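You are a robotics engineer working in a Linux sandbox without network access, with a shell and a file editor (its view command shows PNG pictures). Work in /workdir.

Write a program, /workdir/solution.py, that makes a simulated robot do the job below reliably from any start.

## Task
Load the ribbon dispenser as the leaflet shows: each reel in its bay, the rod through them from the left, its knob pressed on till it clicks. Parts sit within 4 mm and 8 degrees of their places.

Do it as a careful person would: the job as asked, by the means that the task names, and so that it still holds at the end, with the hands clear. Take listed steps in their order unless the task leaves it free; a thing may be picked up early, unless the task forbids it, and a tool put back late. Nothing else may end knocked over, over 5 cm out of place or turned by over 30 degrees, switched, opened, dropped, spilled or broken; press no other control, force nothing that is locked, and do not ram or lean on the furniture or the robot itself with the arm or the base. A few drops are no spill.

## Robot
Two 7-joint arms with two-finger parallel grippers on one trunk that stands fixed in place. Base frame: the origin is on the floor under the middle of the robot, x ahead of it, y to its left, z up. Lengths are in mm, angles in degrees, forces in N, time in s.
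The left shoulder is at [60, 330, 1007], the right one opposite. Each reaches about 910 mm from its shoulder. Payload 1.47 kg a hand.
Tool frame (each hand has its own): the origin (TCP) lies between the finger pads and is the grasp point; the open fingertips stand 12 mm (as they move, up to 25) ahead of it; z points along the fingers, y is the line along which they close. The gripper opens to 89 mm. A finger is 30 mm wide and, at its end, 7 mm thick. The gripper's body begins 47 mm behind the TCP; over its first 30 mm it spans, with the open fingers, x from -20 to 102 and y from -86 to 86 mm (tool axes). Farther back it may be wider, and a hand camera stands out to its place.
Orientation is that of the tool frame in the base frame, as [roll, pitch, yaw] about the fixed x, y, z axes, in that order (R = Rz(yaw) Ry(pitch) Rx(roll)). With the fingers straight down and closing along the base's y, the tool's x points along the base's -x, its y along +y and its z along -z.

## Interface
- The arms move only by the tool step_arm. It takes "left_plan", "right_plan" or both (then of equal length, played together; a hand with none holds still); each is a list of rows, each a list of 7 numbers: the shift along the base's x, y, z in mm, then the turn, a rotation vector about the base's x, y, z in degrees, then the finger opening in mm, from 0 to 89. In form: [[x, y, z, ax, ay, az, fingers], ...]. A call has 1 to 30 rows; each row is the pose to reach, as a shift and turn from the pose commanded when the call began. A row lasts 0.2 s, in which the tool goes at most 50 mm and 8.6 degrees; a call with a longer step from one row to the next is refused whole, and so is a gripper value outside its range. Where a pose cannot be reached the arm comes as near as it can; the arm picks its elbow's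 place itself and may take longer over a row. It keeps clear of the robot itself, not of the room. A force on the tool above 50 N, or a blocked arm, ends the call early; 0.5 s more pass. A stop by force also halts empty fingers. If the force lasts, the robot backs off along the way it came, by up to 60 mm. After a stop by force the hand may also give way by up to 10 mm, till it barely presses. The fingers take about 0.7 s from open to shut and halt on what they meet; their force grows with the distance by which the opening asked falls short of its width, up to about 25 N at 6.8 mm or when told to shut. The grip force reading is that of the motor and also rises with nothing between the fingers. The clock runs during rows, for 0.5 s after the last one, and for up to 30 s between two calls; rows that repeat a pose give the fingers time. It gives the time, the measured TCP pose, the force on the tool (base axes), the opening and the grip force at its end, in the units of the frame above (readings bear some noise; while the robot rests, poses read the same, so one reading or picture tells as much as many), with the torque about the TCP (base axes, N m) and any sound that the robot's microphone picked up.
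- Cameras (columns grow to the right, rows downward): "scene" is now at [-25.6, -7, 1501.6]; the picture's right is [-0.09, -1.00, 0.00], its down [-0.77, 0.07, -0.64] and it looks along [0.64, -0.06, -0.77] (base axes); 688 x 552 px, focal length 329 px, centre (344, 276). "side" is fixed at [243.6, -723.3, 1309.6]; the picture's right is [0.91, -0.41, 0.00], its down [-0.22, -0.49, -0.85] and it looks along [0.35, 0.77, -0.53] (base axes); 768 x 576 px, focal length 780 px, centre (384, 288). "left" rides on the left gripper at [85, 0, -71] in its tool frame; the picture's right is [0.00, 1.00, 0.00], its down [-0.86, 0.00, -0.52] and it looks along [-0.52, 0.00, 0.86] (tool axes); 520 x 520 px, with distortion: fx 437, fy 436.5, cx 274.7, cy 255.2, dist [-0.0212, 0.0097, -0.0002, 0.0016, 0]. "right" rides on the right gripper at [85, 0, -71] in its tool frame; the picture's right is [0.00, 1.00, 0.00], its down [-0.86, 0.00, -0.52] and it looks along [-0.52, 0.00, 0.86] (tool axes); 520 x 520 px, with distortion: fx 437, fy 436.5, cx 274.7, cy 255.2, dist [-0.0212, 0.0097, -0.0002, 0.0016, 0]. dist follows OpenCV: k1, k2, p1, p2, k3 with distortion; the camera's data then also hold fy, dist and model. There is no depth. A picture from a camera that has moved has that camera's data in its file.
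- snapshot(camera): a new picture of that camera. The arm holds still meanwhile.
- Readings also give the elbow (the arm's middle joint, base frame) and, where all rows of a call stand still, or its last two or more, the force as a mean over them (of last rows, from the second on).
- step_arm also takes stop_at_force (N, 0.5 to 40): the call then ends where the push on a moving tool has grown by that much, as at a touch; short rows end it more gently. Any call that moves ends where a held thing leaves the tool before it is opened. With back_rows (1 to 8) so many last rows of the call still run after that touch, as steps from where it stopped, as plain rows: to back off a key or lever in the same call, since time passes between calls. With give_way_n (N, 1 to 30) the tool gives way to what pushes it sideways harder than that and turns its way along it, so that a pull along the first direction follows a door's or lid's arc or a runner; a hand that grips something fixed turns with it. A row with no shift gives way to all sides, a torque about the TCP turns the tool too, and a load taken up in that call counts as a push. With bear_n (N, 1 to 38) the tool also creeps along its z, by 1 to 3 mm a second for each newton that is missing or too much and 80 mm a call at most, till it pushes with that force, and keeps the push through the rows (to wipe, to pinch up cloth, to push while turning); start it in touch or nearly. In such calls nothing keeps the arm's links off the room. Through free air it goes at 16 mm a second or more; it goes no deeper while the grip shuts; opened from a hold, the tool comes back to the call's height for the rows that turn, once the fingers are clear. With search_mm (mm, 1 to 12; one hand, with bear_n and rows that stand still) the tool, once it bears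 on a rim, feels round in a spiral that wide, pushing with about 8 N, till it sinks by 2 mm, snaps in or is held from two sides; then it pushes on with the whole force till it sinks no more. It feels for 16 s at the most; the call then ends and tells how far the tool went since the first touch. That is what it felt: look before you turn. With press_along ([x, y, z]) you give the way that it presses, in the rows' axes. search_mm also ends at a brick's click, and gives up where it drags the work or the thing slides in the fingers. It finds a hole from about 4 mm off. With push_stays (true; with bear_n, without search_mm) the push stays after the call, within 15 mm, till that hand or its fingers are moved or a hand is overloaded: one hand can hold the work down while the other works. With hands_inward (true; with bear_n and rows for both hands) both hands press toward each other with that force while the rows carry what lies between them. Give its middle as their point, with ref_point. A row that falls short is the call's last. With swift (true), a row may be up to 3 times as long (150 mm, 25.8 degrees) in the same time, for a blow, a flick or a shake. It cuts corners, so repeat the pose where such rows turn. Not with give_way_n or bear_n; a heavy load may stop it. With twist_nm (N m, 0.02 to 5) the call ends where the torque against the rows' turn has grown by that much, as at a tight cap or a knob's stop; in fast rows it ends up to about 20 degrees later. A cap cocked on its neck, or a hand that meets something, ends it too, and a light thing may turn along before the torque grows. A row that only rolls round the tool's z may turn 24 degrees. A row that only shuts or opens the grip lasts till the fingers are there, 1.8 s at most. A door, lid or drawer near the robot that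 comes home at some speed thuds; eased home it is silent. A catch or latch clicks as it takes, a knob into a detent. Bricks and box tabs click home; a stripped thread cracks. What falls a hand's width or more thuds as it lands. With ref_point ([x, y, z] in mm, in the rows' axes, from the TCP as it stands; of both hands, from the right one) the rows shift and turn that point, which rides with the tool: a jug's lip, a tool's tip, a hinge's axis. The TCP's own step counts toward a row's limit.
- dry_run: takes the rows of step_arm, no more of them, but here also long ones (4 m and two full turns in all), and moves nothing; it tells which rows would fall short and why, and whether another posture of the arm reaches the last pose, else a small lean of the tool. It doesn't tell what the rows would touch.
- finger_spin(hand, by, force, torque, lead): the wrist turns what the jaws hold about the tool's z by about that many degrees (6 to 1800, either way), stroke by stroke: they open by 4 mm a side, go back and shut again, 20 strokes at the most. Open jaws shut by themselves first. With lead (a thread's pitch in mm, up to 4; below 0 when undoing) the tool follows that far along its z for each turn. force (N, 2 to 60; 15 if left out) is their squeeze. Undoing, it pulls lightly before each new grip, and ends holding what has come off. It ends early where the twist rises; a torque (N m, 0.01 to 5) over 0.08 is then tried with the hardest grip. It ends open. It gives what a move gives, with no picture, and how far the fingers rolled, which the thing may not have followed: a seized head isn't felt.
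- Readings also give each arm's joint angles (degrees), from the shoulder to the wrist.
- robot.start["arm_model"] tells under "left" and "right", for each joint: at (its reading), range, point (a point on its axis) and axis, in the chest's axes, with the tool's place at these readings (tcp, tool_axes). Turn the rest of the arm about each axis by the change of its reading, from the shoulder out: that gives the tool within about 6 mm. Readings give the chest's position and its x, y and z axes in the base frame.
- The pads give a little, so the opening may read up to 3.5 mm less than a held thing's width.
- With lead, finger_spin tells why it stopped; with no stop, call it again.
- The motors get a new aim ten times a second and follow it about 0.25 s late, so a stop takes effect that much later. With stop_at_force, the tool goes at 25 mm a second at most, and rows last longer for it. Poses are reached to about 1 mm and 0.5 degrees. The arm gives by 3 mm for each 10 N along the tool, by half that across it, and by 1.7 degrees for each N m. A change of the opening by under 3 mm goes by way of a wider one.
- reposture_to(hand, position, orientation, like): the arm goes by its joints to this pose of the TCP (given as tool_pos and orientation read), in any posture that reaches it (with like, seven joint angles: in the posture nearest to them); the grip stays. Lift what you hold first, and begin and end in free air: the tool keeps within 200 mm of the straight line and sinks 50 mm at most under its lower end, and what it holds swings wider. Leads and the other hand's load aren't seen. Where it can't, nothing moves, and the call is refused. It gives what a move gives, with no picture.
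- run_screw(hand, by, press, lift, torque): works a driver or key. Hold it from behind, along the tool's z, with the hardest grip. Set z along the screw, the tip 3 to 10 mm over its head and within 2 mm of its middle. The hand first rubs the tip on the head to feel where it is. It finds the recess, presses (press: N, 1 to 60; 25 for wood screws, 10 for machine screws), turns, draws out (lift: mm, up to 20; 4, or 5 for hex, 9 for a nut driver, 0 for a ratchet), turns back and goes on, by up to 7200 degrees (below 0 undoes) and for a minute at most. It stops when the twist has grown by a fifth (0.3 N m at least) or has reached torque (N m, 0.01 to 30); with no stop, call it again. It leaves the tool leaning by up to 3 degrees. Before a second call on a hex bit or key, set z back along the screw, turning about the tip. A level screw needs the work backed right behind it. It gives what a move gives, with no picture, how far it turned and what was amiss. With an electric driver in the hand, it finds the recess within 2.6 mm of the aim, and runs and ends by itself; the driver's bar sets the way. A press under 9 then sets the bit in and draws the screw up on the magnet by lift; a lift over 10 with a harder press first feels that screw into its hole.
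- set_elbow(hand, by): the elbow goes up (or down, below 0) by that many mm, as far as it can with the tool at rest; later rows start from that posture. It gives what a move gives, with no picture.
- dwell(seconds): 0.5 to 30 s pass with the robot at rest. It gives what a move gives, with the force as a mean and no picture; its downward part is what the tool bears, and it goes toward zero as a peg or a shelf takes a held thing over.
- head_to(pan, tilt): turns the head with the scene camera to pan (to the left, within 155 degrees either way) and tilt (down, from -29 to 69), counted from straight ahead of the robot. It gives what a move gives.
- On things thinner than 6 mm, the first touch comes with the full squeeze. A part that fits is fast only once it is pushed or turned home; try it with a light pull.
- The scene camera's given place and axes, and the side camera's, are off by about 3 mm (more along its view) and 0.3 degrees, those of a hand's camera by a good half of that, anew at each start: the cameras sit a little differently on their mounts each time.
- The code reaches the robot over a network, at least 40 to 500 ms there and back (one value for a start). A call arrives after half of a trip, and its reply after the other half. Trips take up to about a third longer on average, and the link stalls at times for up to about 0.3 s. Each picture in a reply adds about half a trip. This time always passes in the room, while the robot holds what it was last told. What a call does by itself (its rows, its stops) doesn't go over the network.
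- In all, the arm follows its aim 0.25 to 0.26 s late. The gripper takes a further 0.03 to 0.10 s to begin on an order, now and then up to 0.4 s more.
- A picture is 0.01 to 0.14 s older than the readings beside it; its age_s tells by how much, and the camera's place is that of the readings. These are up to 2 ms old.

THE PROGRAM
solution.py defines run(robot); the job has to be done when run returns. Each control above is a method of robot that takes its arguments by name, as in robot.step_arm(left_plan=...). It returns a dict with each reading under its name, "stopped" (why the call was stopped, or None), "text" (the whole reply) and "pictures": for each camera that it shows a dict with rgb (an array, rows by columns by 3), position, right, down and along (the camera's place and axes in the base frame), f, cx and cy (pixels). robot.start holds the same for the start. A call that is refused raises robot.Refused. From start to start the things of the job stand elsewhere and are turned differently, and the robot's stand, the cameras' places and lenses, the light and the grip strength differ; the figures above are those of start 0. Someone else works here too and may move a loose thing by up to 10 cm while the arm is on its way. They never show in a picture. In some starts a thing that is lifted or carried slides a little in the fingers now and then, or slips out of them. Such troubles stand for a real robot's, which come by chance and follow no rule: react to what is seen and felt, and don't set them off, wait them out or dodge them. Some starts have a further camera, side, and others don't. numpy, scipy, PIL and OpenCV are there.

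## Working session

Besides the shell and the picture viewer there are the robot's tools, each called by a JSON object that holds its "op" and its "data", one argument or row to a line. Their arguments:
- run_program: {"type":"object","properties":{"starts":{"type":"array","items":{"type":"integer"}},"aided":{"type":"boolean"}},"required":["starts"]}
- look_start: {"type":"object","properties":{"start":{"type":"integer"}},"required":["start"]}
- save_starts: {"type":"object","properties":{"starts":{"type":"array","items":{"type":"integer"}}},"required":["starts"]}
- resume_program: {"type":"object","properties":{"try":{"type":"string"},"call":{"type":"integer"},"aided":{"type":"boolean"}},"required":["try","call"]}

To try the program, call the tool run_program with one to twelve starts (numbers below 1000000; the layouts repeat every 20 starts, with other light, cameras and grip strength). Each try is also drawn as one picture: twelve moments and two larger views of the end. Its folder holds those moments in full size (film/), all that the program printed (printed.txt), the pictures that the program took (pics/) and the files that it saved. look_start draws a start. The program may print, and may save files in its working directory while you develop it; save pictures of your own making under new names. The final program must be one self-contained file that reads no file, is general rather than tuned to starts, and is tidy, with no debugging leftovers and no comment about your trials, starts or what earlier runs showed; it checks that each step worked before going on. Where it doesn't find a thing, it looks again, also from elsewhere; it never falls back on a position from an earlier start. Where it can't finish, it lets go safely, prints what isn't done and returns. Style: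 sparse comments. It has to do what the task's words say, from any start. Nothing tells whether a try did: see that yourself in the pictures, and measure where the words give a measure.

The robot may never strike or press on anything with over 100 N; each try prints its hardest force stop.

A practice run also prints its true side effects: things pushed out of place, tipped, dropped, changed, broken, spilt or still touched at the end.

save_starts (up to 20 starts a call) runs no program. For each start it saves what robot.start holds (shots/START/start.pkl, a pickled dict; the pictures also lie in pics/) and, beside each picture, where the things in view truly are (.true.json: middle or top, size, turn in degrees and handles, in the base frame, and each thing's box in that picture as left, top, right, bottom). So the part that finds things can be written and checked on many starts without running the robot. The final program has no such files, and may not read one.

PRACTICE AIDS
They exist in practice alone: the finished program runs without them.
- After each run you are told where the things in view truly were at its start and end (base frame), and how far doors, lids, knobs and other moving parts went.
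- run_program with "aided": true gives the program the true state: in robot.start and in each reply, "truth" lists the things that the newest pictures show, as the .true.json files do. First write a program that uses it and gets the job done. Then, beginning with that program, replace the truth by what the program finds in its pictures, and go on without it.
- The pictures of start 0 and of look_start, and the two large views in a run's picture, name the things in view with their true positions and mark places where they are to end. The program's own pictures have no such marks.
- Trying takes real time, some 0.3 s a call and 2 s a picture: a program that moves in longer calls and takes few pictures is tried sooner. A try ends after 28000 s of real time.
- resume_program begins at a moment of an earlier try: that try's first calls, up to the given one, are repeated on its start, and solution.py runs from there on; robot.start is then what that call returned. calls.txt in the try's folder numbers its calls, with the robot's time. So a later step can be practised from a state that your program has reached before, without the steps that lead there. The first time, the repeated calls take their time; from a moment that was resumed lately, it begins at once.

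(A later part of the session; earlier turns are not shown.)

```bash
cd /workdir && sed -n 381,740p dev/p4_job.py; cat dev/p0_dev.py dev/chaos.py dev/build.py
```

```text
    def unload(self, arm):
        """Puts what the hand holds back where it lay, or else on the table."""
        body = arm.load
        if not body:
            return
        if body is not self.stand:
            self.track(body, self.snap(arm), 14)
            poses = [placing(body.local, arm.origin.p, arm.origin.axis)] if arm.origin else []
            for pose in poses + [pose for lays in self.resorts(body, arm) for pose in lays(body.local)]:
                above = self.points(arm, pose + 5 * Z)
                if arm.reaches(pose, 0.5) and self.fits(body, pose, 0) and self.clear(above, 1):
                    self.travel(arm, pose + 15 * Z)
                    return self.let_go(arm, 15)
        self.let_go(arm, self.points(arm, arm.aim)[:, 2].min() - TABLE)

    def grasp(self, body, arms, uses):
        """Takes a part for one of its uses or, failing that, in a way that lets it be laid down better."""
        view = self.examine(body, arms[0])
        origin = body.pose
        for height in (30, 0):
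            body.by_ends = False
            if any(self.pick(arm, body, view, uses, height) for arm in arms):
                body.carrier.origin = origin if abs(origin.axis[2]) < 0.12 else None
                return
            for n, body.by_ends, arm in itertools.product(range(5), (False, True), self.nearest(origin.p)):
                if self.pick(arm, body, view, self.resorts(body, arm)[n], height):
                    return
        self.tried, body.local = [], None
        raise Trouble(f'no hand can grip the {body.name}')

    def fetch(self, body, arms, uses):
        """Has one of arms hold a part for one of its uses, if need be by way of the table; gives both."""
        for _ in range(4):
            self.grasp(body, arms, uses)
            arm = body.carrier
            for margin, (n, pose) in itertools.product((1.9, 0.3), enumerate(uses(body.local) if arm in arms else [])):
                if arm.reaches(pose, 0.5) and self.fits(body, pose, margin):
                    return arm, n
            self.unload(arm)
        raise Trouble(f'the {body.name} cannot be turned the right way')

    def examine(self, body, hand):
        """Finds a part and the reels beside it; of the knob, also the end with the hole."""
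        self.survey()
        arm, view = self.locate(body, hand)
        for reel in self.reels:
            if reel is not body and not reel.carrier and not self.search(reel, view, body.pose.p):
                if reel.local and view.shows(reel.pose.p[None], reel)[0]:
                    reel.local = None
        for _ in range(2 if body is self.knob else 0):
            pose = body.pose
            close = self.look(arm, pose.p, pose.yaw if arm.sense * pose.axis[1] < 0 else pose.yaw + 180, 190, 48)
            if not self.search(body, close, pose.p) or size(pose.p - body.pose.p) > 14:
                raise Trouble('the knob is not where it was')
            fit([body], [view, close])
            self.face_knob(close)
            if abs(body.pose.axis @ close.pose.R[:, 2]) > 0.4:
                break
        return view

    def face_knob(self, view):
        """Tells the knob's two ends apart; gives whether they were the other way round."""
        knob = self.knob
        wrong = (view.hole(knob) > 0) != (knob.pose.axis @ (view.pose.p - knob.pose.p) > 0)
        if wrong:
            knob.pose = knob.pose @ flat((0, 0, 0), 180)
        dev_note(f'hole {view.hole(knob):.2f}', knob, view)  #DEV
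        return wrong


class Job(Workplace):
    def prepare(self):
        for arm in self.arms:
            arm.fingers(89)
            arm.straighten()
        for pan, tilt in ((0, 52), (-12, 46), (12, 58)):
            self.link('head_to', pan=pan, tilt=tilt)
            self.survey()
            for spot in self.overview.spots(self.stand, self.middle, 350, 2):
                if self.overview.find_leaflet(self.leaflet, spot + 150 * X):
                    dev_note('leaflet', self.leaflet, self.overview)  #DEV
                    self.stand.pose = flat((*spot[:2], TABLE), -90)
                    return
        raise Trouble('the stand and its leaflet were not found')

    def handy(self):
        return abs(wrap(self.stand.pose.yaw + 90)) < 20 and self.stretch(self.stand.pose.p) < 715

    def set_stand(self):
        """Brings the stand where both hands reach it, with its left end to the left."""
        stand = self.stand
        near = self.nearest(stand.pose.p)[0]
        self.calibrate(near)
        self.survey()
        if not self.handy() or self.room(stand.pose @ stand.foot).min() < 15:
            room = self.room(CELLS[:, None] + flat((0, 0, 0), -90) @ stand.foot).min(1)
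            worth = (3 * np.minimum(room, 30) + np.minimum(room, 70) - 0.2 * size(CELLS - stand.pose.p)
                     - 2 * np.maximum(self.stretch(CELLS) - 650, 0) - 1000 * (room < 8))
            self.carry_stand(flat(CELLS[worth.argmax()], -90))
            if not self.other(near).camera.rough:
                self.verify()
        self.calibrate(self.other(near))
        if not self.handy():
            raise Trouble('the stand is not in its working place')

    def carry_stand(self, place):
        stand, family = self.stand, [self.stand, *self.loaded()]
        goals = place, flat(place.p, stand.pose.yaw + wrap(place.yaw - stand.pose.yaw) / 3)
        for goal, tilt, arm, end in itertools.product(goals, (0, 15, -15), self.nearest(stand.pose.p), (180, 0)):
            grip = Pose(43 * Z, tool(end, tilt))
            if all(arm.reaches(pose @ grip + up * Z, spare) and self.clear(pose @ grip @ hand_points(89), 5, family)
                   for pose in (stand.pose, goal) for up, spare in ((0, 0.8), (75, 0.4))):
                break
        else:
            raise Trouble('no hand can carry the stand')
        self.park(self.other(arm))
        arm.opening, target = 89, goal @ grip
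        self.travel(arm, stand.pose @ grip + 75 * Z)
        self.follow(stand, self.snap(arm))
        arm.move(stand.pose @ grip + 35 * Z)
        if not arm.feel(-35 * Z, 5, 4):
            raise Trouble('the fingers met something at the stand')
        arm.settle(stand.pose @ grip, 1.0)
        arm.take(stand, 60)
        way = arm.path(arm.aim, target)
        lift = 8 if min(self.room(pose @ stand.local @ stand.foot).min() for pose in way) > 10 else 75
        if all(self.clear(self.points(arm, pose + lift * Z), 3) for pose in way):
            arm.move(arm.aim + lift * Z, target + lift * Z, target + 8 * Z)
        else:
            self.travel(arm, target + 8 * Z)
        self.let_go(arm, 8)
        stand.drop()

    def refit(self, arm):
        """Measures the held part and the stand in one new picture."""
        view = self.snap(arm)
        self.measure_load(arm, view)
        self.follow(self.stand, view)
        return view

    def load_reel(self, reel):
        stand, outward = self.stand, reel.place.p[0] / 33

        def seats(grip):
            return [placing(grip, stand.pose @ reel.place.p + Z, side * np.sign(grip.axis[0]) * stand.pose.axis)
                    for side in (-1, 1)]

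        def seat():
            self.refit(arm)
            if not self.fits(reel, seats(reel.local)[side] + 5 * Z, 0):
                raise Trouble(f'the {reel.name} sits badly in the fingers')
            return seats(reel.local)[side], stand.pose.axis

        def enters(pose):
            for height, depth in ((21, 3), (18, 3.5)):
                arm.settle(pose + height * Z, 0.9, along)
                if not arm.feel(-depth * Z, 3, 0.5):
                    arm.move(arm.pose + 4 * Z)
                    return False
            return True

        arm, side = self.fetch(reel, self.arms[::-1], seats)
        self.travel(arm, seats(reel.local)[side] + 62 * Z)
        goal, along = seat()
        arm.settle(goal + 50 * Z + -2.2 * outward * along, 1.0)
        if not arm.feel(-27 * Z, 3, 3):
            raise Trouble(f'the {reel.name} met something over its bay')
        goal, along = seat()
        if not any(enters(goal + (aside + 0.6 * outward) * along) for aside in (0, 0.9, -0.9, 1.8, -1.8)):
            raise Trouble(f'the {reel.name} does not go into its bay')
        if arm.feel(-10 * Z, 4, 1.5):
            arm.feel(-6 * Z, 2.5, 0.6)
        arm.release(stand)
        arm.move(arm.aim + 75 * Z)
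        self.verify(arm)

    def seated(self, part, view):
        part.local = part.place
        seen = self.track(part, view)
        askew = between(part.local.axis, part.place.axis)
        dev_note(f'verify {askew:.1f}', part, view)  #DEV
        return seen and size(part.local.p - part.place.p) < 3.5 and askew < 6

    def verify(self, hand=None):
        """Finds the stand anew and checks what it holds; a part that is amiss in three views counts as loose."""
        doubtful = self.loaded()[-1:] if self.rod in self.loaded() else self.loaded()
        for side in range(3):
            view = self.locate(self.stand, hand, side)[1]
            doubtful = [part for part in doubtful if not self.seated(part, view)]
            if not doubtful:
                return
        for part in doubtful:
            part.ride(None)
        raise Trouble('not in place: ' + ', '.join(part.name for part in doubtful))

    def entered(self, grip, depth, droop=0.0):
        """The tool pose that has the rod so far into the stand, with its head level with the holes."""
        return placing(grip, self.on_axis(depth - WALL - TIP), self.stand.pose.R @ turn(droop * Y) @ X)

    def sight_rod(self):
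        """Brings the rod before the left wall, and measures it there from above and from the side."""
        stand, rod, arm = self.stand, self.rod, self.left
        self.travel(arm, self.entered(rod.local, -18) + 20 * Z, alone=False)
        self.measure_load(arm, self.snap(arm))
        sweep = [self.entered(rod.local, depth) + up * Z for depth in (-18, 60, HOME) for up in (0, 25)]
        self.follow(stand, self.look(self.right, self.on_axis(-70, 45), stand.pose.yaw + 145, 310, 38, sweep))
        self.travel(arm, self.entered(rod.local, -18), alone=False)
        own, view = self.snap(arm), self.snap(self.right)
        self.measure_load(arm, own)
        self.follow(stand, view)
        droops = [Pose(rod.pose.p, turn(pitch * arm.pose.R[:, 1]) @ rod.pose.R) for pitch in range(-6, 7, 2)]
        self.likeliest(rod, droops, [own, view])
        dev_note('rod', rod, own, view)  #DEV
        if min(own.match(rod), view.match(rod)) < rod.sure:
            raise Trouble('the views of the rod disagree')

    def push_rod(self, droop):
        """Pushes the rod into each wall and reel in turn; tells whether it got home."""
        stand, rod, arm = self.stand, self.rod, self.left
        arm.settle(self.entered(rod.local, -6, droop), 0.5)
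        for depth in (8, 19, 42, 80, 107, HOME):
            arm.feel((depth - self.threaded(rod)) * stand.pose.axis, 9, 2.5)
            view = self.snap(self.right)
            self.likeliest(stand, [stand.pose + pushed * stand.pose.axis for pushed in (0, 5, 10)], [view])
            self.follow(stand, view)
            dev_print('pushed', depth, round(self.threaded(rod), 1), arm.read('mean force'), arm.read('moment'))  #DEV
            if self.threaded(rod) < depth - 4:
                return False
            if size(arm.read('mean force')) < 2:
                arm.settle(self.entered(rod.local, self.threaded(rod), droop), 0.8)
            if depth == 80:
                # Loose for a moment, the rod lines itself up with the holes.
                arm.fingers(rod.width + 10)
                arm.fingers(0)
        return True

    def thread_rod(self):
        rod, arm = self.rod, self.left
        self.fetch(rod, [arm], lambda grip: [self.entered(grip, HOME + 2)] if grip.axis[0] > 0 else [])
        for droop in (0.5, 1.3, -0.3, 2.0, -1.0):
            self.sight_rod()
            if self.push_rod(droop):
                break
            self.withdraw(arm)
            if not arm.load:
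                raise Trouble('the rod is stuck')
        else:
            raise Trouble('the rod does not go through')
        arm.release(self.stand)
        self.withdraw(arm)
        if not self.seated(rod, self.snap(self.right)):
            self.verify(self.right)

    def back_rod(self):
        """Sets the left hand's shut fingertips against the rod's head."""
        arm, along = self.left, self.stand.pose.axis
        stop = Pose(R=turn(self.stand.pose.R @ (-30 * Y)) @ tool(self.stand.pose.yaw + 90))
        finger = (0, 7 * np.sign(stop.R[:, 1] @ along), fingertip(0))
        stop.p = self.on_axis(-WALL - 2 * SHOULDER - 9) - stop.R @ finger
        arm.fingers(0)
        self.travel(arm, stop, alone=False)
        arm.settle(stop, 1.0)
        arm.feel(9.5 * along, 2.5, 1)

    def press_knob(self):
        stand, knob, arm = self.stand, self.knob, self.right

        def off_wall(grip, gap):
            return placing(grip, self.on_axis(WALL + 12 + gap, knob.place.p[2]), -stand.pose.axis)

        def slides(aside):
            self.refit(arm)
            before = off_wall(knob.local, 21) + stand.pose.R @ aside
            arm.settle(before, 0.5)
            if arm.feel(-11 * stand.pose.axis, 4, 1):
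                return True
            arm.move(before)
            return False

        self.fetch(knob, [arm], lambda grip: [off_wall(grip, -2)])
        self.travel(arm, off_wall(knob.local, 30) + 15 * Z)
        if self.face_knob(self.refit(arm)):
            raise Trouble('the knob is held the wrong way round')
        self.travel(arm, off_wall(knob.local, 30))
        self.back_rod()
        along, self.link.clicked = stand.pose.axis, False
        if not any(slides(1.6 * aside) for aside in (0 * Z, -Z, Z, -Y, Y)):
            raise Trouble('the knob does not slide onto the rod')
        for _ in range(14):
            if self.link.clicked or size(arm.read('ft_force')) > 22:
                break
            arm.feel(-2 * along, 20, 0.7)
        arm.relax()
        self.left.move(self.left.aim + -12 * along)
        for hand in self.arms:
            self.withdraw(hand)
        if knob.carrier is not stand:
            raise Trouble('the knob is not fast')
        self.verify(arm)

    def draw_out(self, arm):
        if arm.load is self.stand:
            self.unload(arm)
            self.stand.drop()
        self.withdraw(arm)

    def recover(self):
        """Draws the hands out, empties them and looks at the stand again."""
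        for arm in self.arms:
            with contextlib.suppress(Trouble):
                arm.relax()
        for step, arm in itertools.product((self.draw_out, self.unload), self.arms):
            step(arm)
        if self.stand.local:
            self.verify()

    def remaining(self):
        """The steps that are still to do, in their order."""
        steps = [('finding the stand', self.prepare, self.stand.local),
                 ('setting the stand', self.set_stand, not any(arm.camera.rough for arm in self.arms) and self.handy())]
        steps += [(f'loading the {reel.name}', functools.partial(self.load_reel, reel), reel in self.loaded())
                  for reel in self.reels]
        steps += [('threading the rod', self.thread_rod, self.rod in self.loaded()),
                  ('pressing the knob on', self.press_knob, self.knob in self.loaded())]
        return [(name, step) for name, step, done in steps if not done and not steps[-1][2]]

    def work(self):
        failures, shaken = collections.Counter(), False
        while shaken or self.remaining():
            name, step = (self.remaining() + [('checking', None)])[0]
            try:
                (self.recover if shaken else step)()
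                shaken = False
            except Trouble as trouble:
                print(f'While {name}: {trouble}.')
                dev_trouble(trouble)  #DEV
                failures[name], self.setbacks, shaken = failures[name] + 1, self.setbacks + 1, True
                if failures[name] > 9 or self.misses > 2:
                    raise

    def leave(self):
        """Empties and parks the hands, as far as that can be done."""
        for step, arm in itertools.product((self.draw_out, self.park), self.arms):
            with contextlib.suppress(Trouble):
                step(arm)


def run(robot):
    job = Job(robot)
    dev_start(job)  #DEV
    try:
        job.work()
        print('The dispenser is loaded.')
    except Trouble as trouble:
        print(f'Stopped, since {trouble}. Not done:', ', '.join(name for name, _ in job.remaining()) or 'the last check')
    job.leave()
    dev_end(job)  #DEV


import pickle, time, json
np.set_printoptions(suppress=True, linewidth=250, precision=2)
class DEV: log = open('log.txt', 'w'); n = 0; k = 0; truth = None; click = False; job = None; t0 = time.process_time(); stop = STOP_AT_TROUBLE
def dev_print(*a): print(*a, file=DEV.log, flush=True)
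def dev_start(job): DEV.job = job
def dev_clicked(): return DEV.click
def dev_call(control, args, r):
    DEV.n += 1
    if r.get('truth'): DEV.truth = r['truth']
    extra = {k: v for k, v in r.items() if k in ('sound', 'sounds') or not (k.startswith(('left', 'right', 'chest', 'head')) or k in ('stopped', 'text', 'time_s', 'pictures', 'truth'))}
    if 'click' in r['text']: DEV.click = True
    if control == 'step_arm':
        for h in ('left', 'right'):
            if h + '_plan' in args:
                p = args[h + '_plan']
                dev_print(f"  {DEV.n} {r['time_s']} {h} n{len(p)}", np.array(p[-1]).round(1), args.get('stop_at_force', ''), '->', r[h + '_tool_pos'], 'F', r.get(h + '_mean force', r[h + '_ft_force']), 'gap', r[h + '_finger_gap'], 'J', np.round(r[h + '_joint angles']).astype(int)[[2, 3, 6]], r['stopped'] or '', extra or '')
    elif control != 'dwell' or extra: dev_print(f"  {DEV.n} {r.get('time_s')} {control}", args.get('camera', ''), extra or '', f'cpu {time.process_time() - DEV.t0:.0f}')
    if control == 'dwell': DEV.read = {k: v for k, v in r.items() if k not in ('pictures', 'truth')}
    if control == 'snapshot' and hasattr(DEV, 'read'):
        DEV.read['F'] = 0
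        json.dump({'read': DEV.read, 'truth': r.get('truth')}, open(f'read{DEV.n:03d}.json', 'w'), default=lambda a: np.asarray(a).tolist())
def dev_truth(b):
    for t in DEV.truth or []:
        n = t['name']
        if 'reel' in n: n = {18: 'red', 34: 'pink', 26: 'purple'}[t['size'][2]] + ' reel'
        if {'ribbon dispenser stand': 'stand', 'dispenser rod': 'rod', 'rod knob': 'knob'}.get(n, n) == b.name: return t['centre'], t['yaw'], t['tilt']
def dev_note(what, body, *views):
    P = body.pose
    dev_print(what, body.name, P.p, f'yaw {P.yaw:.2f} pitch {np.degrees(np.arcsin(P.axis[2])):.2f}', 'match', np.array([v.match(body) for v in views]), ('local', body.local.p, np.degrees(body.local.axis)) if body.carrier else '', dev_truth(body) or '')
    for v in views[:2]:
        im = cv2.resize(v.rgb.astype(np.uint8), None, fx=2, fy=2, interpolation=cv2.INTER_CUBIC)
        for q in v.outline(body, P)[1]: cv2.circle(im, tuple(np.round(q * 2 + .5).astype(int).tolist()), 1, (0, 0, 255) if body.name in ('stand', 'leaflet', 'rod') else (255, 255, 0), -1)
        DEV.k += 1
        cv2.imwrite(f'o{DEV.n:03d}_{DEV.k:03d}_{what.split()[0]}_{body.name.split()[0]}.jpg', im[..., ::-1])
def dev_image(name, a): cv2.imwrite(f'o{DEV.n:03d}_{name}.png', cv2.resize(np.clip(a[::-1, ::-1] * 2 + 60 * (a[::-1, ::-1] > 0), 0, 255).astype(np.uint8), None, fx=3, fy=3, interpolation=cv2.INTER_NEAREST))
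def dev_check(job, arm, *bodies):
    if not CHECKS: return
    v = job.snap(arm); old = [b.local for b in bodies]
    for b in bodies: fit([b], [v], (4, 3, 2)); dev_note('check', b, v)
    dev_print('rel', bodies[1].pose.inv() @ bodies[0].pose.p)
    for b, o in zip(bodies, old): b.local = o
def dev_trouble(t):
    dev_print('TROUBLE', t)
    if DEV.stop: raise SystemError(str(t))
def dev_end(job):
    for b in job.loaded(): dev_print('END', b.name, b.local.p)
import sys,subprocess
subprocess.run(['python','/workdir/dev/build.py'])
plan=eval(sys.argv[1])
open('/workdir/solution.py','a').write(f'''
DROPS = collections.Counter({plan}); RNG = np.random.default_rng(int(time.time() * 1000) % 2 ** 31)
_play = Arm.play
def play(self, poses, **stops):
    b = self.load
    if b and not stops and len(poses) > 6 and DROPS[b.name.split()[0]] > 0 and size(poses[-1].p - poses[0].p) > 60 and RNG.random() < 0.75:
        DROPS[b.name.split()[0]] -= 1
        k = int(RNG.integers(1, min(len(poses) - 3, 22)))
        part = poses[:k + 3] + [poses[k + 2]] * 4
        rows = [[*map(float, self.aim.step_to(p)), self.width + 12 if k <= i < k + 3 else 0] for i, p in enumerate(part)]
        self.link('step_arm', **{{f'{{self.name}}_plan': rows}})
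        dev_print('CHAOS', b.name, poses[k].p)
        self.aim = self.pose
        self.link('dwell', seconds=1.0)
        self.check_load()
        return False
    return _play(self, poses, **stops)
Arm.play = play
''')
import sys,re
final='final' in sys.argv
out=''
for f in('p1_geom','p2_see','p3_arm','p4_job'):
    s=open(f'/workdir/dev/{f}.py').read()
    s=''.join(l for l in s.splitlines(True) if '#IMPORT' not in l and not(final and '#DEV' in l))
    out+=s.strip('\n')+'\n\n\n'
out=out.rstrip('\n')+'\n'
if not final: out+=f"\nSTOP_AT_TROUBLE={'stop' in sys.argv}\nCHECKS={'checks' in sys.argv}\n"+open('/workdir/dev/p0_dev.py').read()
out=re.sub(r'\n{4,}','\n\n\n',out)
open('/workdir/solution.py','w').write(out); compile(out,'solution.py','exec'); print(len(out.splitlines()),'lines')
```

```bash
cd /workdir && ls runs | tail -20; python dev/m.py 016_start16 o457_152 o464_155; grep -n "TROUBLE\|CHAOS" runs/016_start16/*/log.txt runs/016_start16/log.txt 2>/dev/null | head -30; cat dev/m.py dev/sum.py dev/t16.py dev/t17.py dev/h.py
```

```text
013_start13
013_start14
013_start15
013_start16
013_start2
013_start3
013_start4
013_start6
013_start7
013_start8
014_start17
014_start18
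014_start19
015_start19
016_start1
016_start16
016_start19
016_start3
016_start5
016_start9
runs/016_start16/log.txt:70:TROUBLE the red reel slipped out of the fingers
runs/016_start16/log.txt:334:CHAOS knob [667.7  167.08 821.45]
runs/016_start16/log.txt:336:TROUBLE the knob slipped out of the fingers
runs/016_start16/log.txt:368:TROUBLE the fingers met something at the knob
runs/016_start16/log.txt:401:TROUBLE the left arm was stopped
runs/016_start16/log.txt:405:TROUBLE the left arm was stopped on its way
runs/016_start16/log.txt:445:CHAOS knob [669.3  211.61 829.25]
runs/016_start16/log.txt:447:TROUBLE the knob slipped out of the fingers
runs/016_start16/log.txt:482:CHAOS knob [628.38 155.91 824.78]
runs/016_start16/log.txt:484:TROUBLE the knob slipped out of the fingers
runs/016_start16/log.txt:534:TROUBLE the stand is not where it was
runs/016_start16/log.txt:593:TROUBLE the stand is not where it was
import sys,glob,cv2,numpy as np
d=glob.glob(f'/workdir/runs/{sys.argv[1]}')[0]
ims=[]
for p in sys.argv[2:]:
    f=sorted(glob.glob(d+'/'+p+'*'))
    f=[x for x in f if x.endswith(('png','jpg'))]
    if not f: print('no',p); continue
    im=cv2.imread(f[0]); s=520/im.shape[0]; im=cv2.resize(im,None,fx=s,fy=s,interpolation=cv2.INTER_AREA)[:520,:690]
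    cv2.putText(im,f[0].split('/')[-1],(5,15),0,.5,(255,255,255),1); ims.append(im)
w=max(i.shape[1] for i in ims); c=3 if w<=520 and len(ims)!=4 else 2; c=min(c,len(ims)); r=(len(ims)+c-1)//c
S=np.zeros((520*r,w*c,3),np.uint8)
for k,i in enumerate(ims): S[520*(k//c):520*(k//c)+i.shape[0],w*(k%c):w*(k%c)+i.shape[1]]=i
cv2.imwrite('/workdir/v/a.png',S)
import sys,glob,re,numpy as np,collections
for n in sys.argv[1:]:
  for d in sorted(glob.glob(f'/workdir/runs/{n}_*')):
    L=open(d+'/log.txt').read().splitlines()
    calls=[l for l in L if l.startswith('  ')]
    t=[l.split()[1] for l in calls if l.split()[1]!='None'][-1]
    M=collections.defaultdict(list)
    for l in L:
        m=re.match(r'(\w+).*?(stand|red|pink|purple|rod|knob|leaflet)( reel)? \[.*?match \[([^\]]*)\]',l)
        if m: M[m[2]]+=list(map(float,m[4].split()))
    print(d.split('/')[-1],'t',t,'calls',calls[-1].split()[0],' '.join(f'{k}:{np.median(v):.2f}/{np.sort(v)[:2].round(2)}' for k,v in M.items()))
    last=''
    for l in L:
        if l.startswith('  '): last=l.split()[0]
        if l.startswith(('TROUBLE','pulled','slid','hole')) or 'heard' in l: print('    ',last,l[:60] if l.startswith('hole') else (l[:150] if 'heard' not in l else l[:30]+l[l.index("{'heard"):]))
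    print('    likeliest',' '.join(l[10:] for l in L if l.startswith('likeliest')))
    print('    END',' '.join(re.sub(r'\s+',' ',l[4:]) for l in L if l.startswith('END')))
from h import *
run='014_start19'
def setup(call,surv,arm):
    j=logged(run,call)
    k=j.knob.local
    j.park=lambda a:None
    p,r=shot(run,surv); rd=dict(r['read']); rd['pictures']={'scene':p}
    j.link.robot.dwell=lambda seconds:rd; j.link.robot.snapshot=lambda camera:rd; j.link.readings=rd
    j.survey()
    v=replay(j,run,call,getattr(j,arm))
    return j,v
if __name__=='__main__':
    j,v=setup(772,766,'right'); k=j.knob
    spots=j.free_spots(); print(k.pose.p,k.pose.axis,np.array(spots),j.space(np.array(spots)))
    vac=v.vacancy(k)
    C=collections.Counter(); seen=set()
    G=j.grips(k); print(len(G))
    for g in G:
        tilt=round(np.degrees(np.arcsin(g.R[2,0]))/10)*10
        for arm in j.arms:
            r=arm.reaches(g,.8); pts=g@hand_points(44)
            f=j.fits(k,g,2); s=vac(pts[pts[:,2]<TABLE+30])
            if not(r and f): C[tilt,arm.name,'reach' if not r else 'fit']+=1; continue
            U=j.on_side(k,spots,g.inv()@k.pose)
            fit_=[u for u in U if j.fits(k,u,2)]
            re_=[u for u in fit_ if arm.reaches(u,.8)]
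            C[tilt,arm.name,f'vac{s} uses {len(U)>0} fit {len(fit_)>0} reach {len(re_)>0}']+=1
    for kk in sorted(C): print(kk,C[kk])
from t16 import *
def trial(j,v,k):
    vac=v.vacancy(k)
    def suits(pose):
        pts=pose@hand_points(k.width+22); return vac(pts[pts[:,2]<TABLE+30])
    for n,k.by_ends,arm in itertools.product(range(5),(False,True),j.nearest(k.pose.p)):
        t=time.time(); lay=j.resorts(k,arm)[n]; g=j.plan(arm,k,lay,suits)
        if g is not None:
            grip=g.inv()@k.pose
            u=[u for u in lay(grip) if arm.reaches(u,.8) and j.fits(k,u,2)]
            print(n,k.by_ends,arm.name,'lean',between(g.R[:,2],-Z).round(),grip.p,'->',len(u),u and ((u[0]@grip).p,(u[0]@grip).axis),round(time.time()-t,1))
        else: print(n,k.by_ends,arm.name,None,round(time.time()-t,1))
if __name__=='__main__':
  for a in((365,355,'left'),(772,766,'right')):
    j,v=setup(*a); print(np.array(j.free_spots(j.left,j.right))[:,:2].ravel(),np.array(j.free_spots(j.left))[:,:2].ravel(),np.array(j.free_spots(j.right))[:,:2].ravel())
    trial(j,v,j.knob)
  j,v=setup(489,483,'right'); k=j.knob; k.local=None
  print(v.find(k,np.array([634,-84,760.]),170,.42),k.pose.p,k.pose.axis,v.match(k),v.hole(k))
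import sys; sys.path.insert(0,'/workdir/dev')
import os; os.chdir('/workdir/v')
import builtins, pickle, json, time
import numpy as np
for n in ('dev_call','dev_note','dev_print','dev_image','dev_trouble'): setattr(builtins,n,lambda *a,**k:None)
from p4_job import *
np.set_printoptions(suppress=True,linewidth=200,precision=1)
class Fake:
    class Refused(Exception): pass
    def __init__(s,n): s.start=pickle.load(open(f'/workdir/shots/{n}/start.pkl','rb'))
    def snapshot(s,camera): return s.start
def things(n):
    T={}
    for cam in('scene','left','right','side'):
        try:
            for t in json.load(open(f'/workdir/shots/{n}/pics/000_{cam}.true.json'))['things']: T[t['name']+(str(t['size'][2]) if 'reel' in t['name'] else '')]=t
        except FileNotFoundError: pass
    return list(T.values())
def world(n):
    from tu import truth
    j=Job(Fake(n)); T=things(n)
    for b in j.bodies: b.local=truth(T,b)
    v=j.snap.__func__
    hands=[(hand_shape(a.gap,10),a.pose) for a in j.arms]
    p=j.link.readings['pictures']['scene']; j.overview=View(p,Camera(),camera_pose(p),j.bodies,hands)
    if not j.leaflet.local: j.overview.find_leaflet(j.leaflet,j.stand.pose.p+150*X)
    return j

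import glob,re
def shot(run,call):
    d=glob.glob(f'/workdir/runs/{run}')[0]
    snaps=[int(l.split()[0]) for l in open(d+'/calls.txt') if 'snapshot' in l]
    f=[x for x in sorted(glob.glob(d+'/pics/*.png')) if not os.path.basename(x).startswith('000')][snaps.index(call)]
    p=json.load(open(f[:-3]+'json')); p['rgb']=cv2.imread(f)[...,::-1].copy()
    return p,json.load(open(f'{d}/read{call:03d}.json'))
def logged(run,call):
    """job with the state that the log shows at that call"""
    d=glob.glob(f'/workdir/runs/{run}')[0]
    j=Job(Fake(int(d.split('start')[1])%20)); num=lambda s:np.array(s.split(),float)
    order=[]
    for l in open(d+'/log.txt'):
        if l.startswith('  '):
            if int(l.split()[0])>call: break
            if 'snapshot' in l: cam=l.split()[3]
            continue
        m=re.search(r'(stand|red reel|pink reel|purple reel|rod|knob|leaflet) \[([^\]]*)\] yaw (\S+) pitch (\S+) match \[([^\]]*)\](.*)',l)
        if not m: continue
        if l.startswith('calibrate'):
            a=getattr(j,cam); a.camera=Camera(); a.camera.error=Pose().nudged(num(l[l.index('[')+1:l.index(']')]))
        b=[b for b in j.bodies if b.name==m[1]][0]
        if num(m[5]).min()<0.33: continue
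        b.carrier=None; b.local=Pose(num(m[2]),turn(float(m[3])*Z)@turn(-float(m[4])*Y))
        if l.startswith('verify'): b.ride(j.stand)
    return j
def replay(j,run,call,arm=None):
    p,r=shot(run,call); rd=dict(r['read']); rd['pictures']={arm.name if arm else 'scene':p}
    j.link.robot.dwell=lambda seconds:rd; j.link.robot.snapshot=lambda camera:rd
    j.link.readings=rd
    for a in j.arms: a.aim=a.pose
    return j.snap(arm)
def show(v,*bodies,name='a'):
    im=cv2.resize(v.rgb.astype(np.uint8),None,fx=2,fy=2,interpolation=cv2.INTER_CUBIC)
    for b in bodies:
        for q in v.outline(b,b.pose)[1]: cv2.circle(im,tuple(np.round(q*2+.5).astype(int).tolist()),1,(255,255,0),-1)
    cv2.imwrite(f'/workdir/v/{name}.png',im[...,::-1])
```

View /workdir/v/a.png

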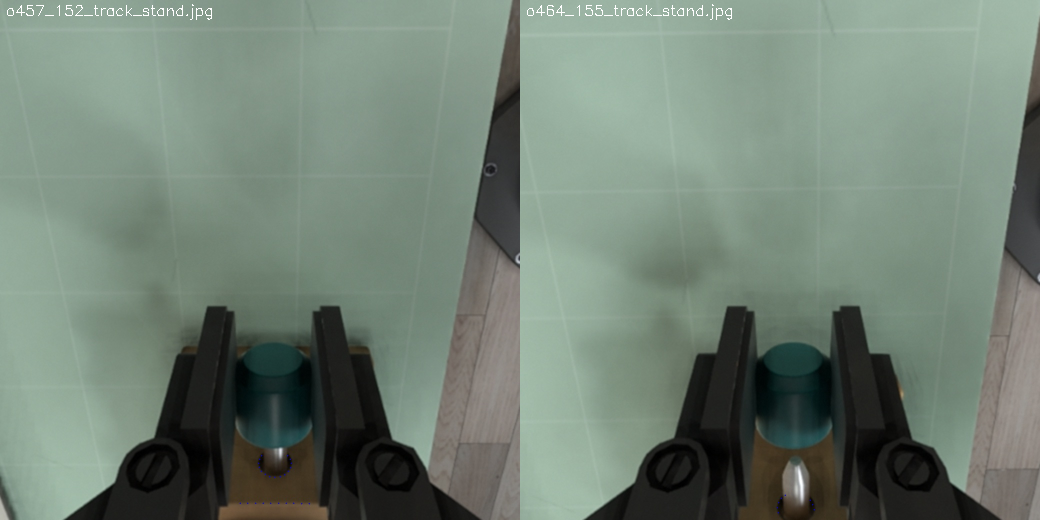

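```bash
cd /workdir && for d in runs/01[2346]_*; do echo -n "$d: "; grep "^hole" $d/log.txt | grep local | sed 's/knob.*local/ /' | awk '{printf "%s ", $2}'; echo; done; sed -n 1,200p runs/016_start9/log.txt | grep -c . ; grep -n "TROUBLE\|CHAOS" runs/016_start9/log.txt; ls runs/016_start9 | grep "^o" | tail -30
```

```text
runs/012_start10: 0.96 0.87 
runs/012_start11: 0.85 0.82 0.86 
runs/012_start12: 1.05 
runs/012_start13: 
runs/012_start14: 
runs/012_start2: 
runs/012_start3: 
runs/012_start5: 0.81 
runs/012_start6: 
runs/012_start7: 
runs/012_start8: 
runs/012_start9: 0.92 
runs/013_start10: 0.81 
runs/013_start11: 0.52 
runs/013_start13: 0.84 
runs/013_start14: 0.67 
runs/013_start15: 0.76 
runs/013_start16: 0.88 
runs/013_start2: 0.75 
runs/013_start3: 0.74 
runs/013_start4: 
runs/013_start6: 0.85 
runs/013_start7: 0.83 
runs/013_start8: 0.92 
runs/014_start17: 0.70 
runs/014_start18: 0.84 
runs/014_start19: 
runs/016_start1: 0.85 
runs/016_start16: -0.19 -0.20 0.76 
runs/016_start19: 0.78 
runs/016_start3: -0.20 
runs/016_start5: -0.18 -0.17 0.87 
runs/016_start9: 
200
318:CHAOS knob [538.2  -21.2  858.18]
320:TROUBLE the knob slipped out of the fingers
338:TROUBLE the knob is not where it was
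355:TROUBLE no hand can grip the knob
373:TROUBLE no hand can grip the knob
391:TROUBLE no hand can grip the knob
409:TROUBLE no hand can grip the knob
427:TROUBLE no hand can grip the knob
445:TROUBLE no hand can grip the knob
464:TROUBLE no hand can grip the knob
482:TROUBLE no hand can grip the knob
o363_120_verify_rod.jpg
o366_room.png
o368_room.png
o371_121_search_knob.jpg
o374_122_track_knob.jpg
o374_123_hole_knob.jpg
o379_124_track_stand.jpg
o379_125_track_rod.jpg
o379_126_verify_rod.jpg
o382_room.png
o384_room.png
o387_127_search_knob.jpg
o390_128_track_knob.jpg
o390_129_hole_knob.jpg
o395_130_track_stand.jpg
o395_131_track_rod.jpg
o395_132_verify_rod.jpg
o399_room.png
o401_room.png
o404_133_search_knob.jpg
o407_134_track_knob.jpg
o407_135_hole_knob.jpg
o412_136_track_stand.jpg
o412_137_track_rod.jpg
o412_138_verify_rod.jpg
o415_room.png
o417_room.png
o420_139_search_knob.jpg
o423_140_track_knob.jpg
o423_141_hole_knob.jpg
```

```bash
cd /workdir && python dev/m.py 016_start9 o371_121 o374_122 o379_124 o368_room; sed -n 318,356p runs/016_start9/log.txt | cut -c1-200; sed -n 370,408p runs/016_start16/log.txt | cut -c1-200
```

```text
CHAOS knob [538.2  -21.2  858.18]
  281 558.3 right n3 [ 0.  0.  0.  0.  0.  0. 41.]  -> [555.6, -72.3, 856.1] F [-0.01, 0.03, -0.09] gap 41.5 J [ 16 103 -28]  
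TROUBLE the knob slipped out of the fingers
  282 559.5 left n3 [-0.2  0.1  0.2 -0.  -0.   0.1 41. ]  -> [350.0, 429.6, 1029.7] F [-0.1, -0.23, -0.29] gap 40.7 J [  1 137 -90]  
  283 560.7 right n3 [ 0.   0.1  0.   0.   0.   0.  41. ]  -> [555.6, -72.2, 856.1] F [-0.05, -0.18, -0.13] gap 41.5 J [ 16 103 -28]  
  284 561.9 right n3 [ 0.   0.   2.8 -0.   0.  -0.  41. ]  -> [555.8, -72.5, 859.7] F [0.21, 0.21, -0.15] gap 41.5 J [ 16 102 -28]  
  285 565.7 right n15 [ 4.  44.4 32.1  1.1  0.5 67.2 89. ]  -> [559.4, -28.7, 893.4] F [0.11, 0.03, 0.02] gap 88.9 J [ 28  95 -89]  
  287 None snapshot right {'taken': ''} cpu 83
track stand [582.33 -55.63 740.  ] yaw -89.85 pitch 0.00 match [0.49]  ([582.0, -56.0, 774.0], -90.0, 0)
track rod [582.23  11.12 791.45] yaw -90.01 pitch 0.37 match [0.59] ('local', array([-66.76,   0.07,  51.45]), array([57.29, -0.16,  0.37])) ([582.0, -53.0, 791.0], -180.0, 90)
verify 0.4 rod [582.23  11.12 791.45] yaw -90.01 pitch 0.37 match [0.59] ('local', array([-66.76,   0.07,  51.45]), array([57.29, -0.16,  0.37])) ([582.0, -53.0, 791.0], -180.0, 90)
  288 573.6 right n19 [-209.5 -401.7  137.6    0.8    0.1  -59.9   89. ]  -> [349.0, -430.7, 1029.9] F [0.07, -0.17, -0.05] gap 88.9 J [  2 137 -90]  
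  290 None snapshot scene {'taken': ''} cpu 85
  291 579.7 right n19 [ 188.5  396.  -143.5   -0.9   -0.2   60.    89. ]  -> [538.1, -34.8, 887.1] F [0.41, 0.16, 0.06] gap 88.9 J [ 28 101 -88]  
  293 None snapshot right {'taken': ''} cpu 86
track knob [568.19 -66.   785.8 ] yaw 61.04 pitch -4.50 match [0.57]  ([546.0, -1.0, 765.0], 125.0, 92)
  294 586.1 right n17 [ 46.1  -4.9 -12.5 -10.5  -1.1 -68.7  89. ]  -> [584.2, -38.1, 875.0] F [0.3, 0.26, 0.28] gap 88.9 J [ 13  77 -24]  
  296 None snapshot right {'taken': ''} cpu 87
track knob [568.19 -66.   785.8 ] yaw 61.04 pitch -4.50 match [0.]  ([546.0, -1.0, 765.0], 125.0, 92)
search knob [544.97  -0.7  764.7 ] yaw 40.76 pitch 3.93 match [0.62]  ([546.0, -1.0, 765.0], 125.0, 92)
TROUBLE the knob is not where it was
  297 589.5 left n3 [ 0.  0.  0.  0.  0.  0. 41.]  -> [350.0, 429.6, 1029.7] F [0.02, -0.09, 0.17] gap 40.7 J [  1 137 -90]  
  298 590.7 right n3 [ 0.   0.7  0.4  0.1 -0.   0.1 89. ]  -> [584.2, -37.0, 874.8] F [-0.06, -0.11, 0.29] gap 88.9 J [ 13  77 -23]  
  299 595.0 right n17 [-24.4  11.   16.4  10.4   0.9  68.6  89. ]  -> [559.1, -27.0, 890.9] F [0.12, -0.07, -0.01] gap 88.9 J [ 28  95 -88]  
  301 None snapshot right {'taken': ''} cpu 88
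track stand [582.26 -55.62 740.  ] yaw -89.87 pitch 0.00 match [0.5]  ([582.0, -56.0, 774.0], -90.0, 0)
track rod [582.2   11.2  791.53] yaw -90.06 pitch 0.37 match [0.57] ('local', array([-66.82,   0.1 ,  51.53]), array([57.29, -0.19,  0.37])) ([582.0, -53.0, 791.0], -180.0, 90)
verify 0.4 rod [582.2   11.2  791.53] yaw -90.06 pitch 0.37 match [0.57] ('local', array([-66.82,   0.1 ,  51.53]), array([57.29, -0.19,  0.37])) ([582.0, -53.0, 791.0], -180.0, 90)
  302 602.9 right n19 [-209.5 -402.9  138.8    0.8    0.   -59.9   89. ]  -> [348.4, -431.3, 1032.1] F [-0.12, 0.06, 0.38] gap 88.9 J [  3 137 -91]  
  304 None snapshot scene {'taken': ''} cpu 91
  305 609.5 right n21 [ 173.2  458.5 -144.6   -0.8   -0.1   60.    89. ]  -> [521.6, 28.7, 884.7] F [0.02, 0.32, -0.02] gap 88.9 J [ 34  95 -79]  
  307 None snapshot right {'taken': ''} cpu 91
track knob [546.09  -1.   764.5 ] yaw 41.35 pitch 2.52 match [0.58]  ([546.0, -1.0, 765.0], 125.0, 92)
  308 616.7 right n21 [ 48.   -9.6 -32.6 -11.1   0.8 -88.4  89. ]  -> [571.4, 18.8, 853.0] F [0.07, 0.09, 0.12] gap 88.9 J [14 68 -1]  
  310 None snapshot right {'taken': ''} cpu 92
track knob [545.34  -1.07 764.65] yaw 41.28 pitch 2.21 match [0.73]  ([546.0, -1.0, 765.0], 125.0, 92)
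hole 0.15 knob [545.79  -0.71 765.21] yaw 41.24 pitch 2.43 match [0.73]  ([546.0, -1.0, 765.0], 125.0, 92)
TROUBLE no hand can grip the knob
  311 649.1 left n3 [ 0.   0.   0.   0.1  0.   0.  41. ]  -> [349.8, 430.9, 1029.6] F [-0.18, 0.08, 0.06] gap 40.7 J [  1 137 -90]  
  322 683.5 right n3 [-0.4  0.3  0.1 -0.1 -0.1  0.  89. ]  -> [349.2, -429.6, 1030.2] F [0.32, -0.12, 0.54] gap 88.8 J [ -8 137 -84]  
  323 684.9 left n4 [ 0.   0.  31.7  0.   0.   0.  44. ]  -> [676.9, 214.0, 857.5] F [0.57, -0.16, -0.11] gap 43.9 J [ 14  84 -90]  
  324 689.2 left n18 [-326.8  215.8  172.2    0.1    0.1   36.    44. ]  -> [349.2, 430.1, 1029.8] F [0.0, 0.4, 0.14] gap 43.9 J [ -1 138 -89]  
  325 694.3 right n22 [ 262.7  456.7 -138.8   -1.     0.2   60.    89. ]  -> [611.7, 27.5, 890.9] F [0.03, 0.5, -0.07] gap 88.8 J [ 15  70 -91]  
  327 None snapshot right {'taken': ''} cpu 123
track stand [633.76  -0.1  740.  ] yaw -89.89 pitch 0.00 match [0.46]  ([634.0, -1.0, 774.0], -90.0, 0)
track rod [634.07  66.3  790.94] yaw -90.13 pitch 0.37 match [0.56] ('local', array([-66.4 ,   0.43,  50.94]), array([57.29, -0.24,  0.37])) ([634.0, 3.0, 791.0], -180.0, 90)
verify 0.4 rod [634.07  66.3  790.94] yaw -90.13 pitch 0.37 match [0.56] ('local', array([-66.4 ,   0.43,  50.94]), array([57.29, -0.24,  0.37])) ([634.0, 3.0, 791.0], -180.0, 90)
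  328 702.2 right n22 [-261.8 -457.3  138.8    1.     0.2  -60.1   89. ]  -> [349.6, -429.5, 1030.1] F [-0.32, -0.27, -0.08] gap 88.8 J [ -8 137 -84]  
  330 None snapshot scene {'taken': ''} cpu 125
  331 707.7 left n17 [ 304.7 -244.1 -144.6    1.2   -0.2  -60.1   89. ]  -> [655.2, 185.6, 886.1] F [0.15, -0.18, 0.1] gap 88.9 J [  14   87 -110]  
  333 None snapshot left {'taken': ''} cpu 125
track knob [676.96 214.28 758.11] yaw -106.23 pitch -0.06 match [0.63]  ([677.0, 214.0, 759.0], 164.0, 90)
  334 712.5 left n10 [ 14.4  -1.4 -40.2   8.9  -4.8  23.7  89. ]  -> [669.0, 184.5, 845.4] F [-0.15, -0.24, -0.07] gap 88.9 J [  6  85 -80]  
  336 None snapshot left {'taken': ''} cpu 126
track knob [677.01 214.14 758.94] yaw -106.19 pitch 0.04 match [0.61]  ([677.0, 214.0, 759.0], 164.0, 90)
hole 0.51 knob [676.86 214.   758.93] yaw -106.05 pitch 0.18 match [0.6]  ([677.0, 214.0, 759.0], 164.0, 90)
  337 721.8 left n30 [  6.8  25.8   1.9  -6.3 -11.9 156.7  44. ]  -> [676.1, 210.1, 847.7] F [-0.3, 0.2, -0.1] gap 43.8 J [-17  83  54]  
  338 724.3 left n10 [ 1.   3.8 -0.3  1.3 -0.7 23.1 44. ]  -> [677.1, 214.6, 846.9] F [0.33, -0.2, 0.04] gap 43.8 J [-21  84  76]  
  339 725.9 left n5 [ -0.1  -0.3 -20.    0.    0.    0.   44. ] 6 -> [677.3, 214.6, 826.6] F [-0.2, 0.4, 0.2] gap 43.8 J [-21  85  75]  
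  341 None snapshot left {'taken': ''} cpu 128
track knob [676.48 214.08 759.49] yaw -105.91 pitch -0.56 match [0.64]  ([677.0, 214.0, 759.0], 164.0, 90)
pick knob [676.46 213.85 759.17] yaw -105.97 pitch -0.24 match [0.64 0.62]  ([677.0, 214.0, 759.0], 164.0, 90)
  342 728.5 left n3 [ -0.4  -0.2 -15.8   0.1  -0.1  -0.1  44. ]  -> [676.6, 214.4, 811.2] F [-0.05, -0.03, -0.26] gap 43.8 J [-20  86  75]  
  343 730.9 left n9 [ -0.1  -0.5 -32.    0.    0.    0.   44. ] 4 -> [677.0, 213.1, 781.8] F [0.4, -0.1, 2.5] gap 44.1 J [-20  87  75]  
  344 731.9 left n2 [-0.4  0.5 -1.8  0.1  0.3 -0.1 44. ]  -> [677.4, 213.2, 781.6] F [0.4, -1.6, 5.4] gap 44.1 J [-20  86  74]  
  345 732.8 left n2 [-0.7  0.5 -1.7  0.   0.3  0.2 44. ]  -> [677.6, 213.0, 781.2] F [1.7, -0.3, 7.3] gap 44.3 J [-20  86  74]  
  346 733.8 left n2 [-0.8  0.6 -1.4  0.2  0.3 -0.  44. ]  -> [677.2, 213.2, 781.3] F [1.3, -2.1, 8.1] gap 44.3 J [-20  86  74]  
  347 734.7 left n2 [-0.5  0.5 -1.5  0.1  0.3 -0.  44. ]  -> [677.9, 213.1, 781.2] F [2.4, -2.9, 9.6] gap 44.8 J [-19  86  74]  
  348 735.7 left n2 [-1.   0.5 -1.4  0.2  0.   0.1 44. ]  -> [677.9, 213.0, 780.8] F [3.0, -2.1, 11.8] gap 44.8 J [-20  86  74]  
  349 736.6 left n2 [-1.   0.6 -1.1  0.1  0.2  0.1 44. ]  -> [677.5, 213.2, 781.1] F [2.0, -3.3, 12.6] gap 44.8 J [-20  86  74]  
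TROUBLE the left arm was stopped
  350 737.8 left n3 [ 0.  0.  0.  0.  0.  0. 44.]  -> [677.5, 213.2, 781.1] F [2.2, -2.71, 12.31] gap 44.8 J [-20  86  74]  
  351 739.0 right n3 [-0.4  0.1 -0.  -0.1 -0.1 -0.  89. ]  -> [349.4, -429.6, 1030.0] F [0.17, -0.55, 0.12] gap 88.8 J [ -8 137 -84]  
  352 740.5 left n5 [ 0.   0.  77.1  0.   0.  -0.  44. ]  -> [672.2, 217.0, 848.1] F [-0.01, 0.26, -0.08] gap 43.5 J [-22  84  76]  
TROUBLE the left arm was stopped on its way
  353 741.7 left n3 [ 0.  0.  0.  0.  0.  0. 44.]  -> [672.1, 216.9, 847.9] F [0.11, 0.09, 0.1] gap 43.5 J [-22  84  76]  
  354 742.8 right n3 [ 0.2  0.2  0.   0.   0.   0.  89. ]  -> [349.6, -429.4, 1030.0] F [-0.32, -0.17, 0.21] gap 88.8 J [ -8 137 -84]  
  355 744.0 left n3 [ 0.   0.  10.7  0.   0.   0.  44. ]  -> [672.5, 216.6, 858.3] F [-0.15, -0.02, -0.22] gap 43.5 J [-22  83  77]  
```

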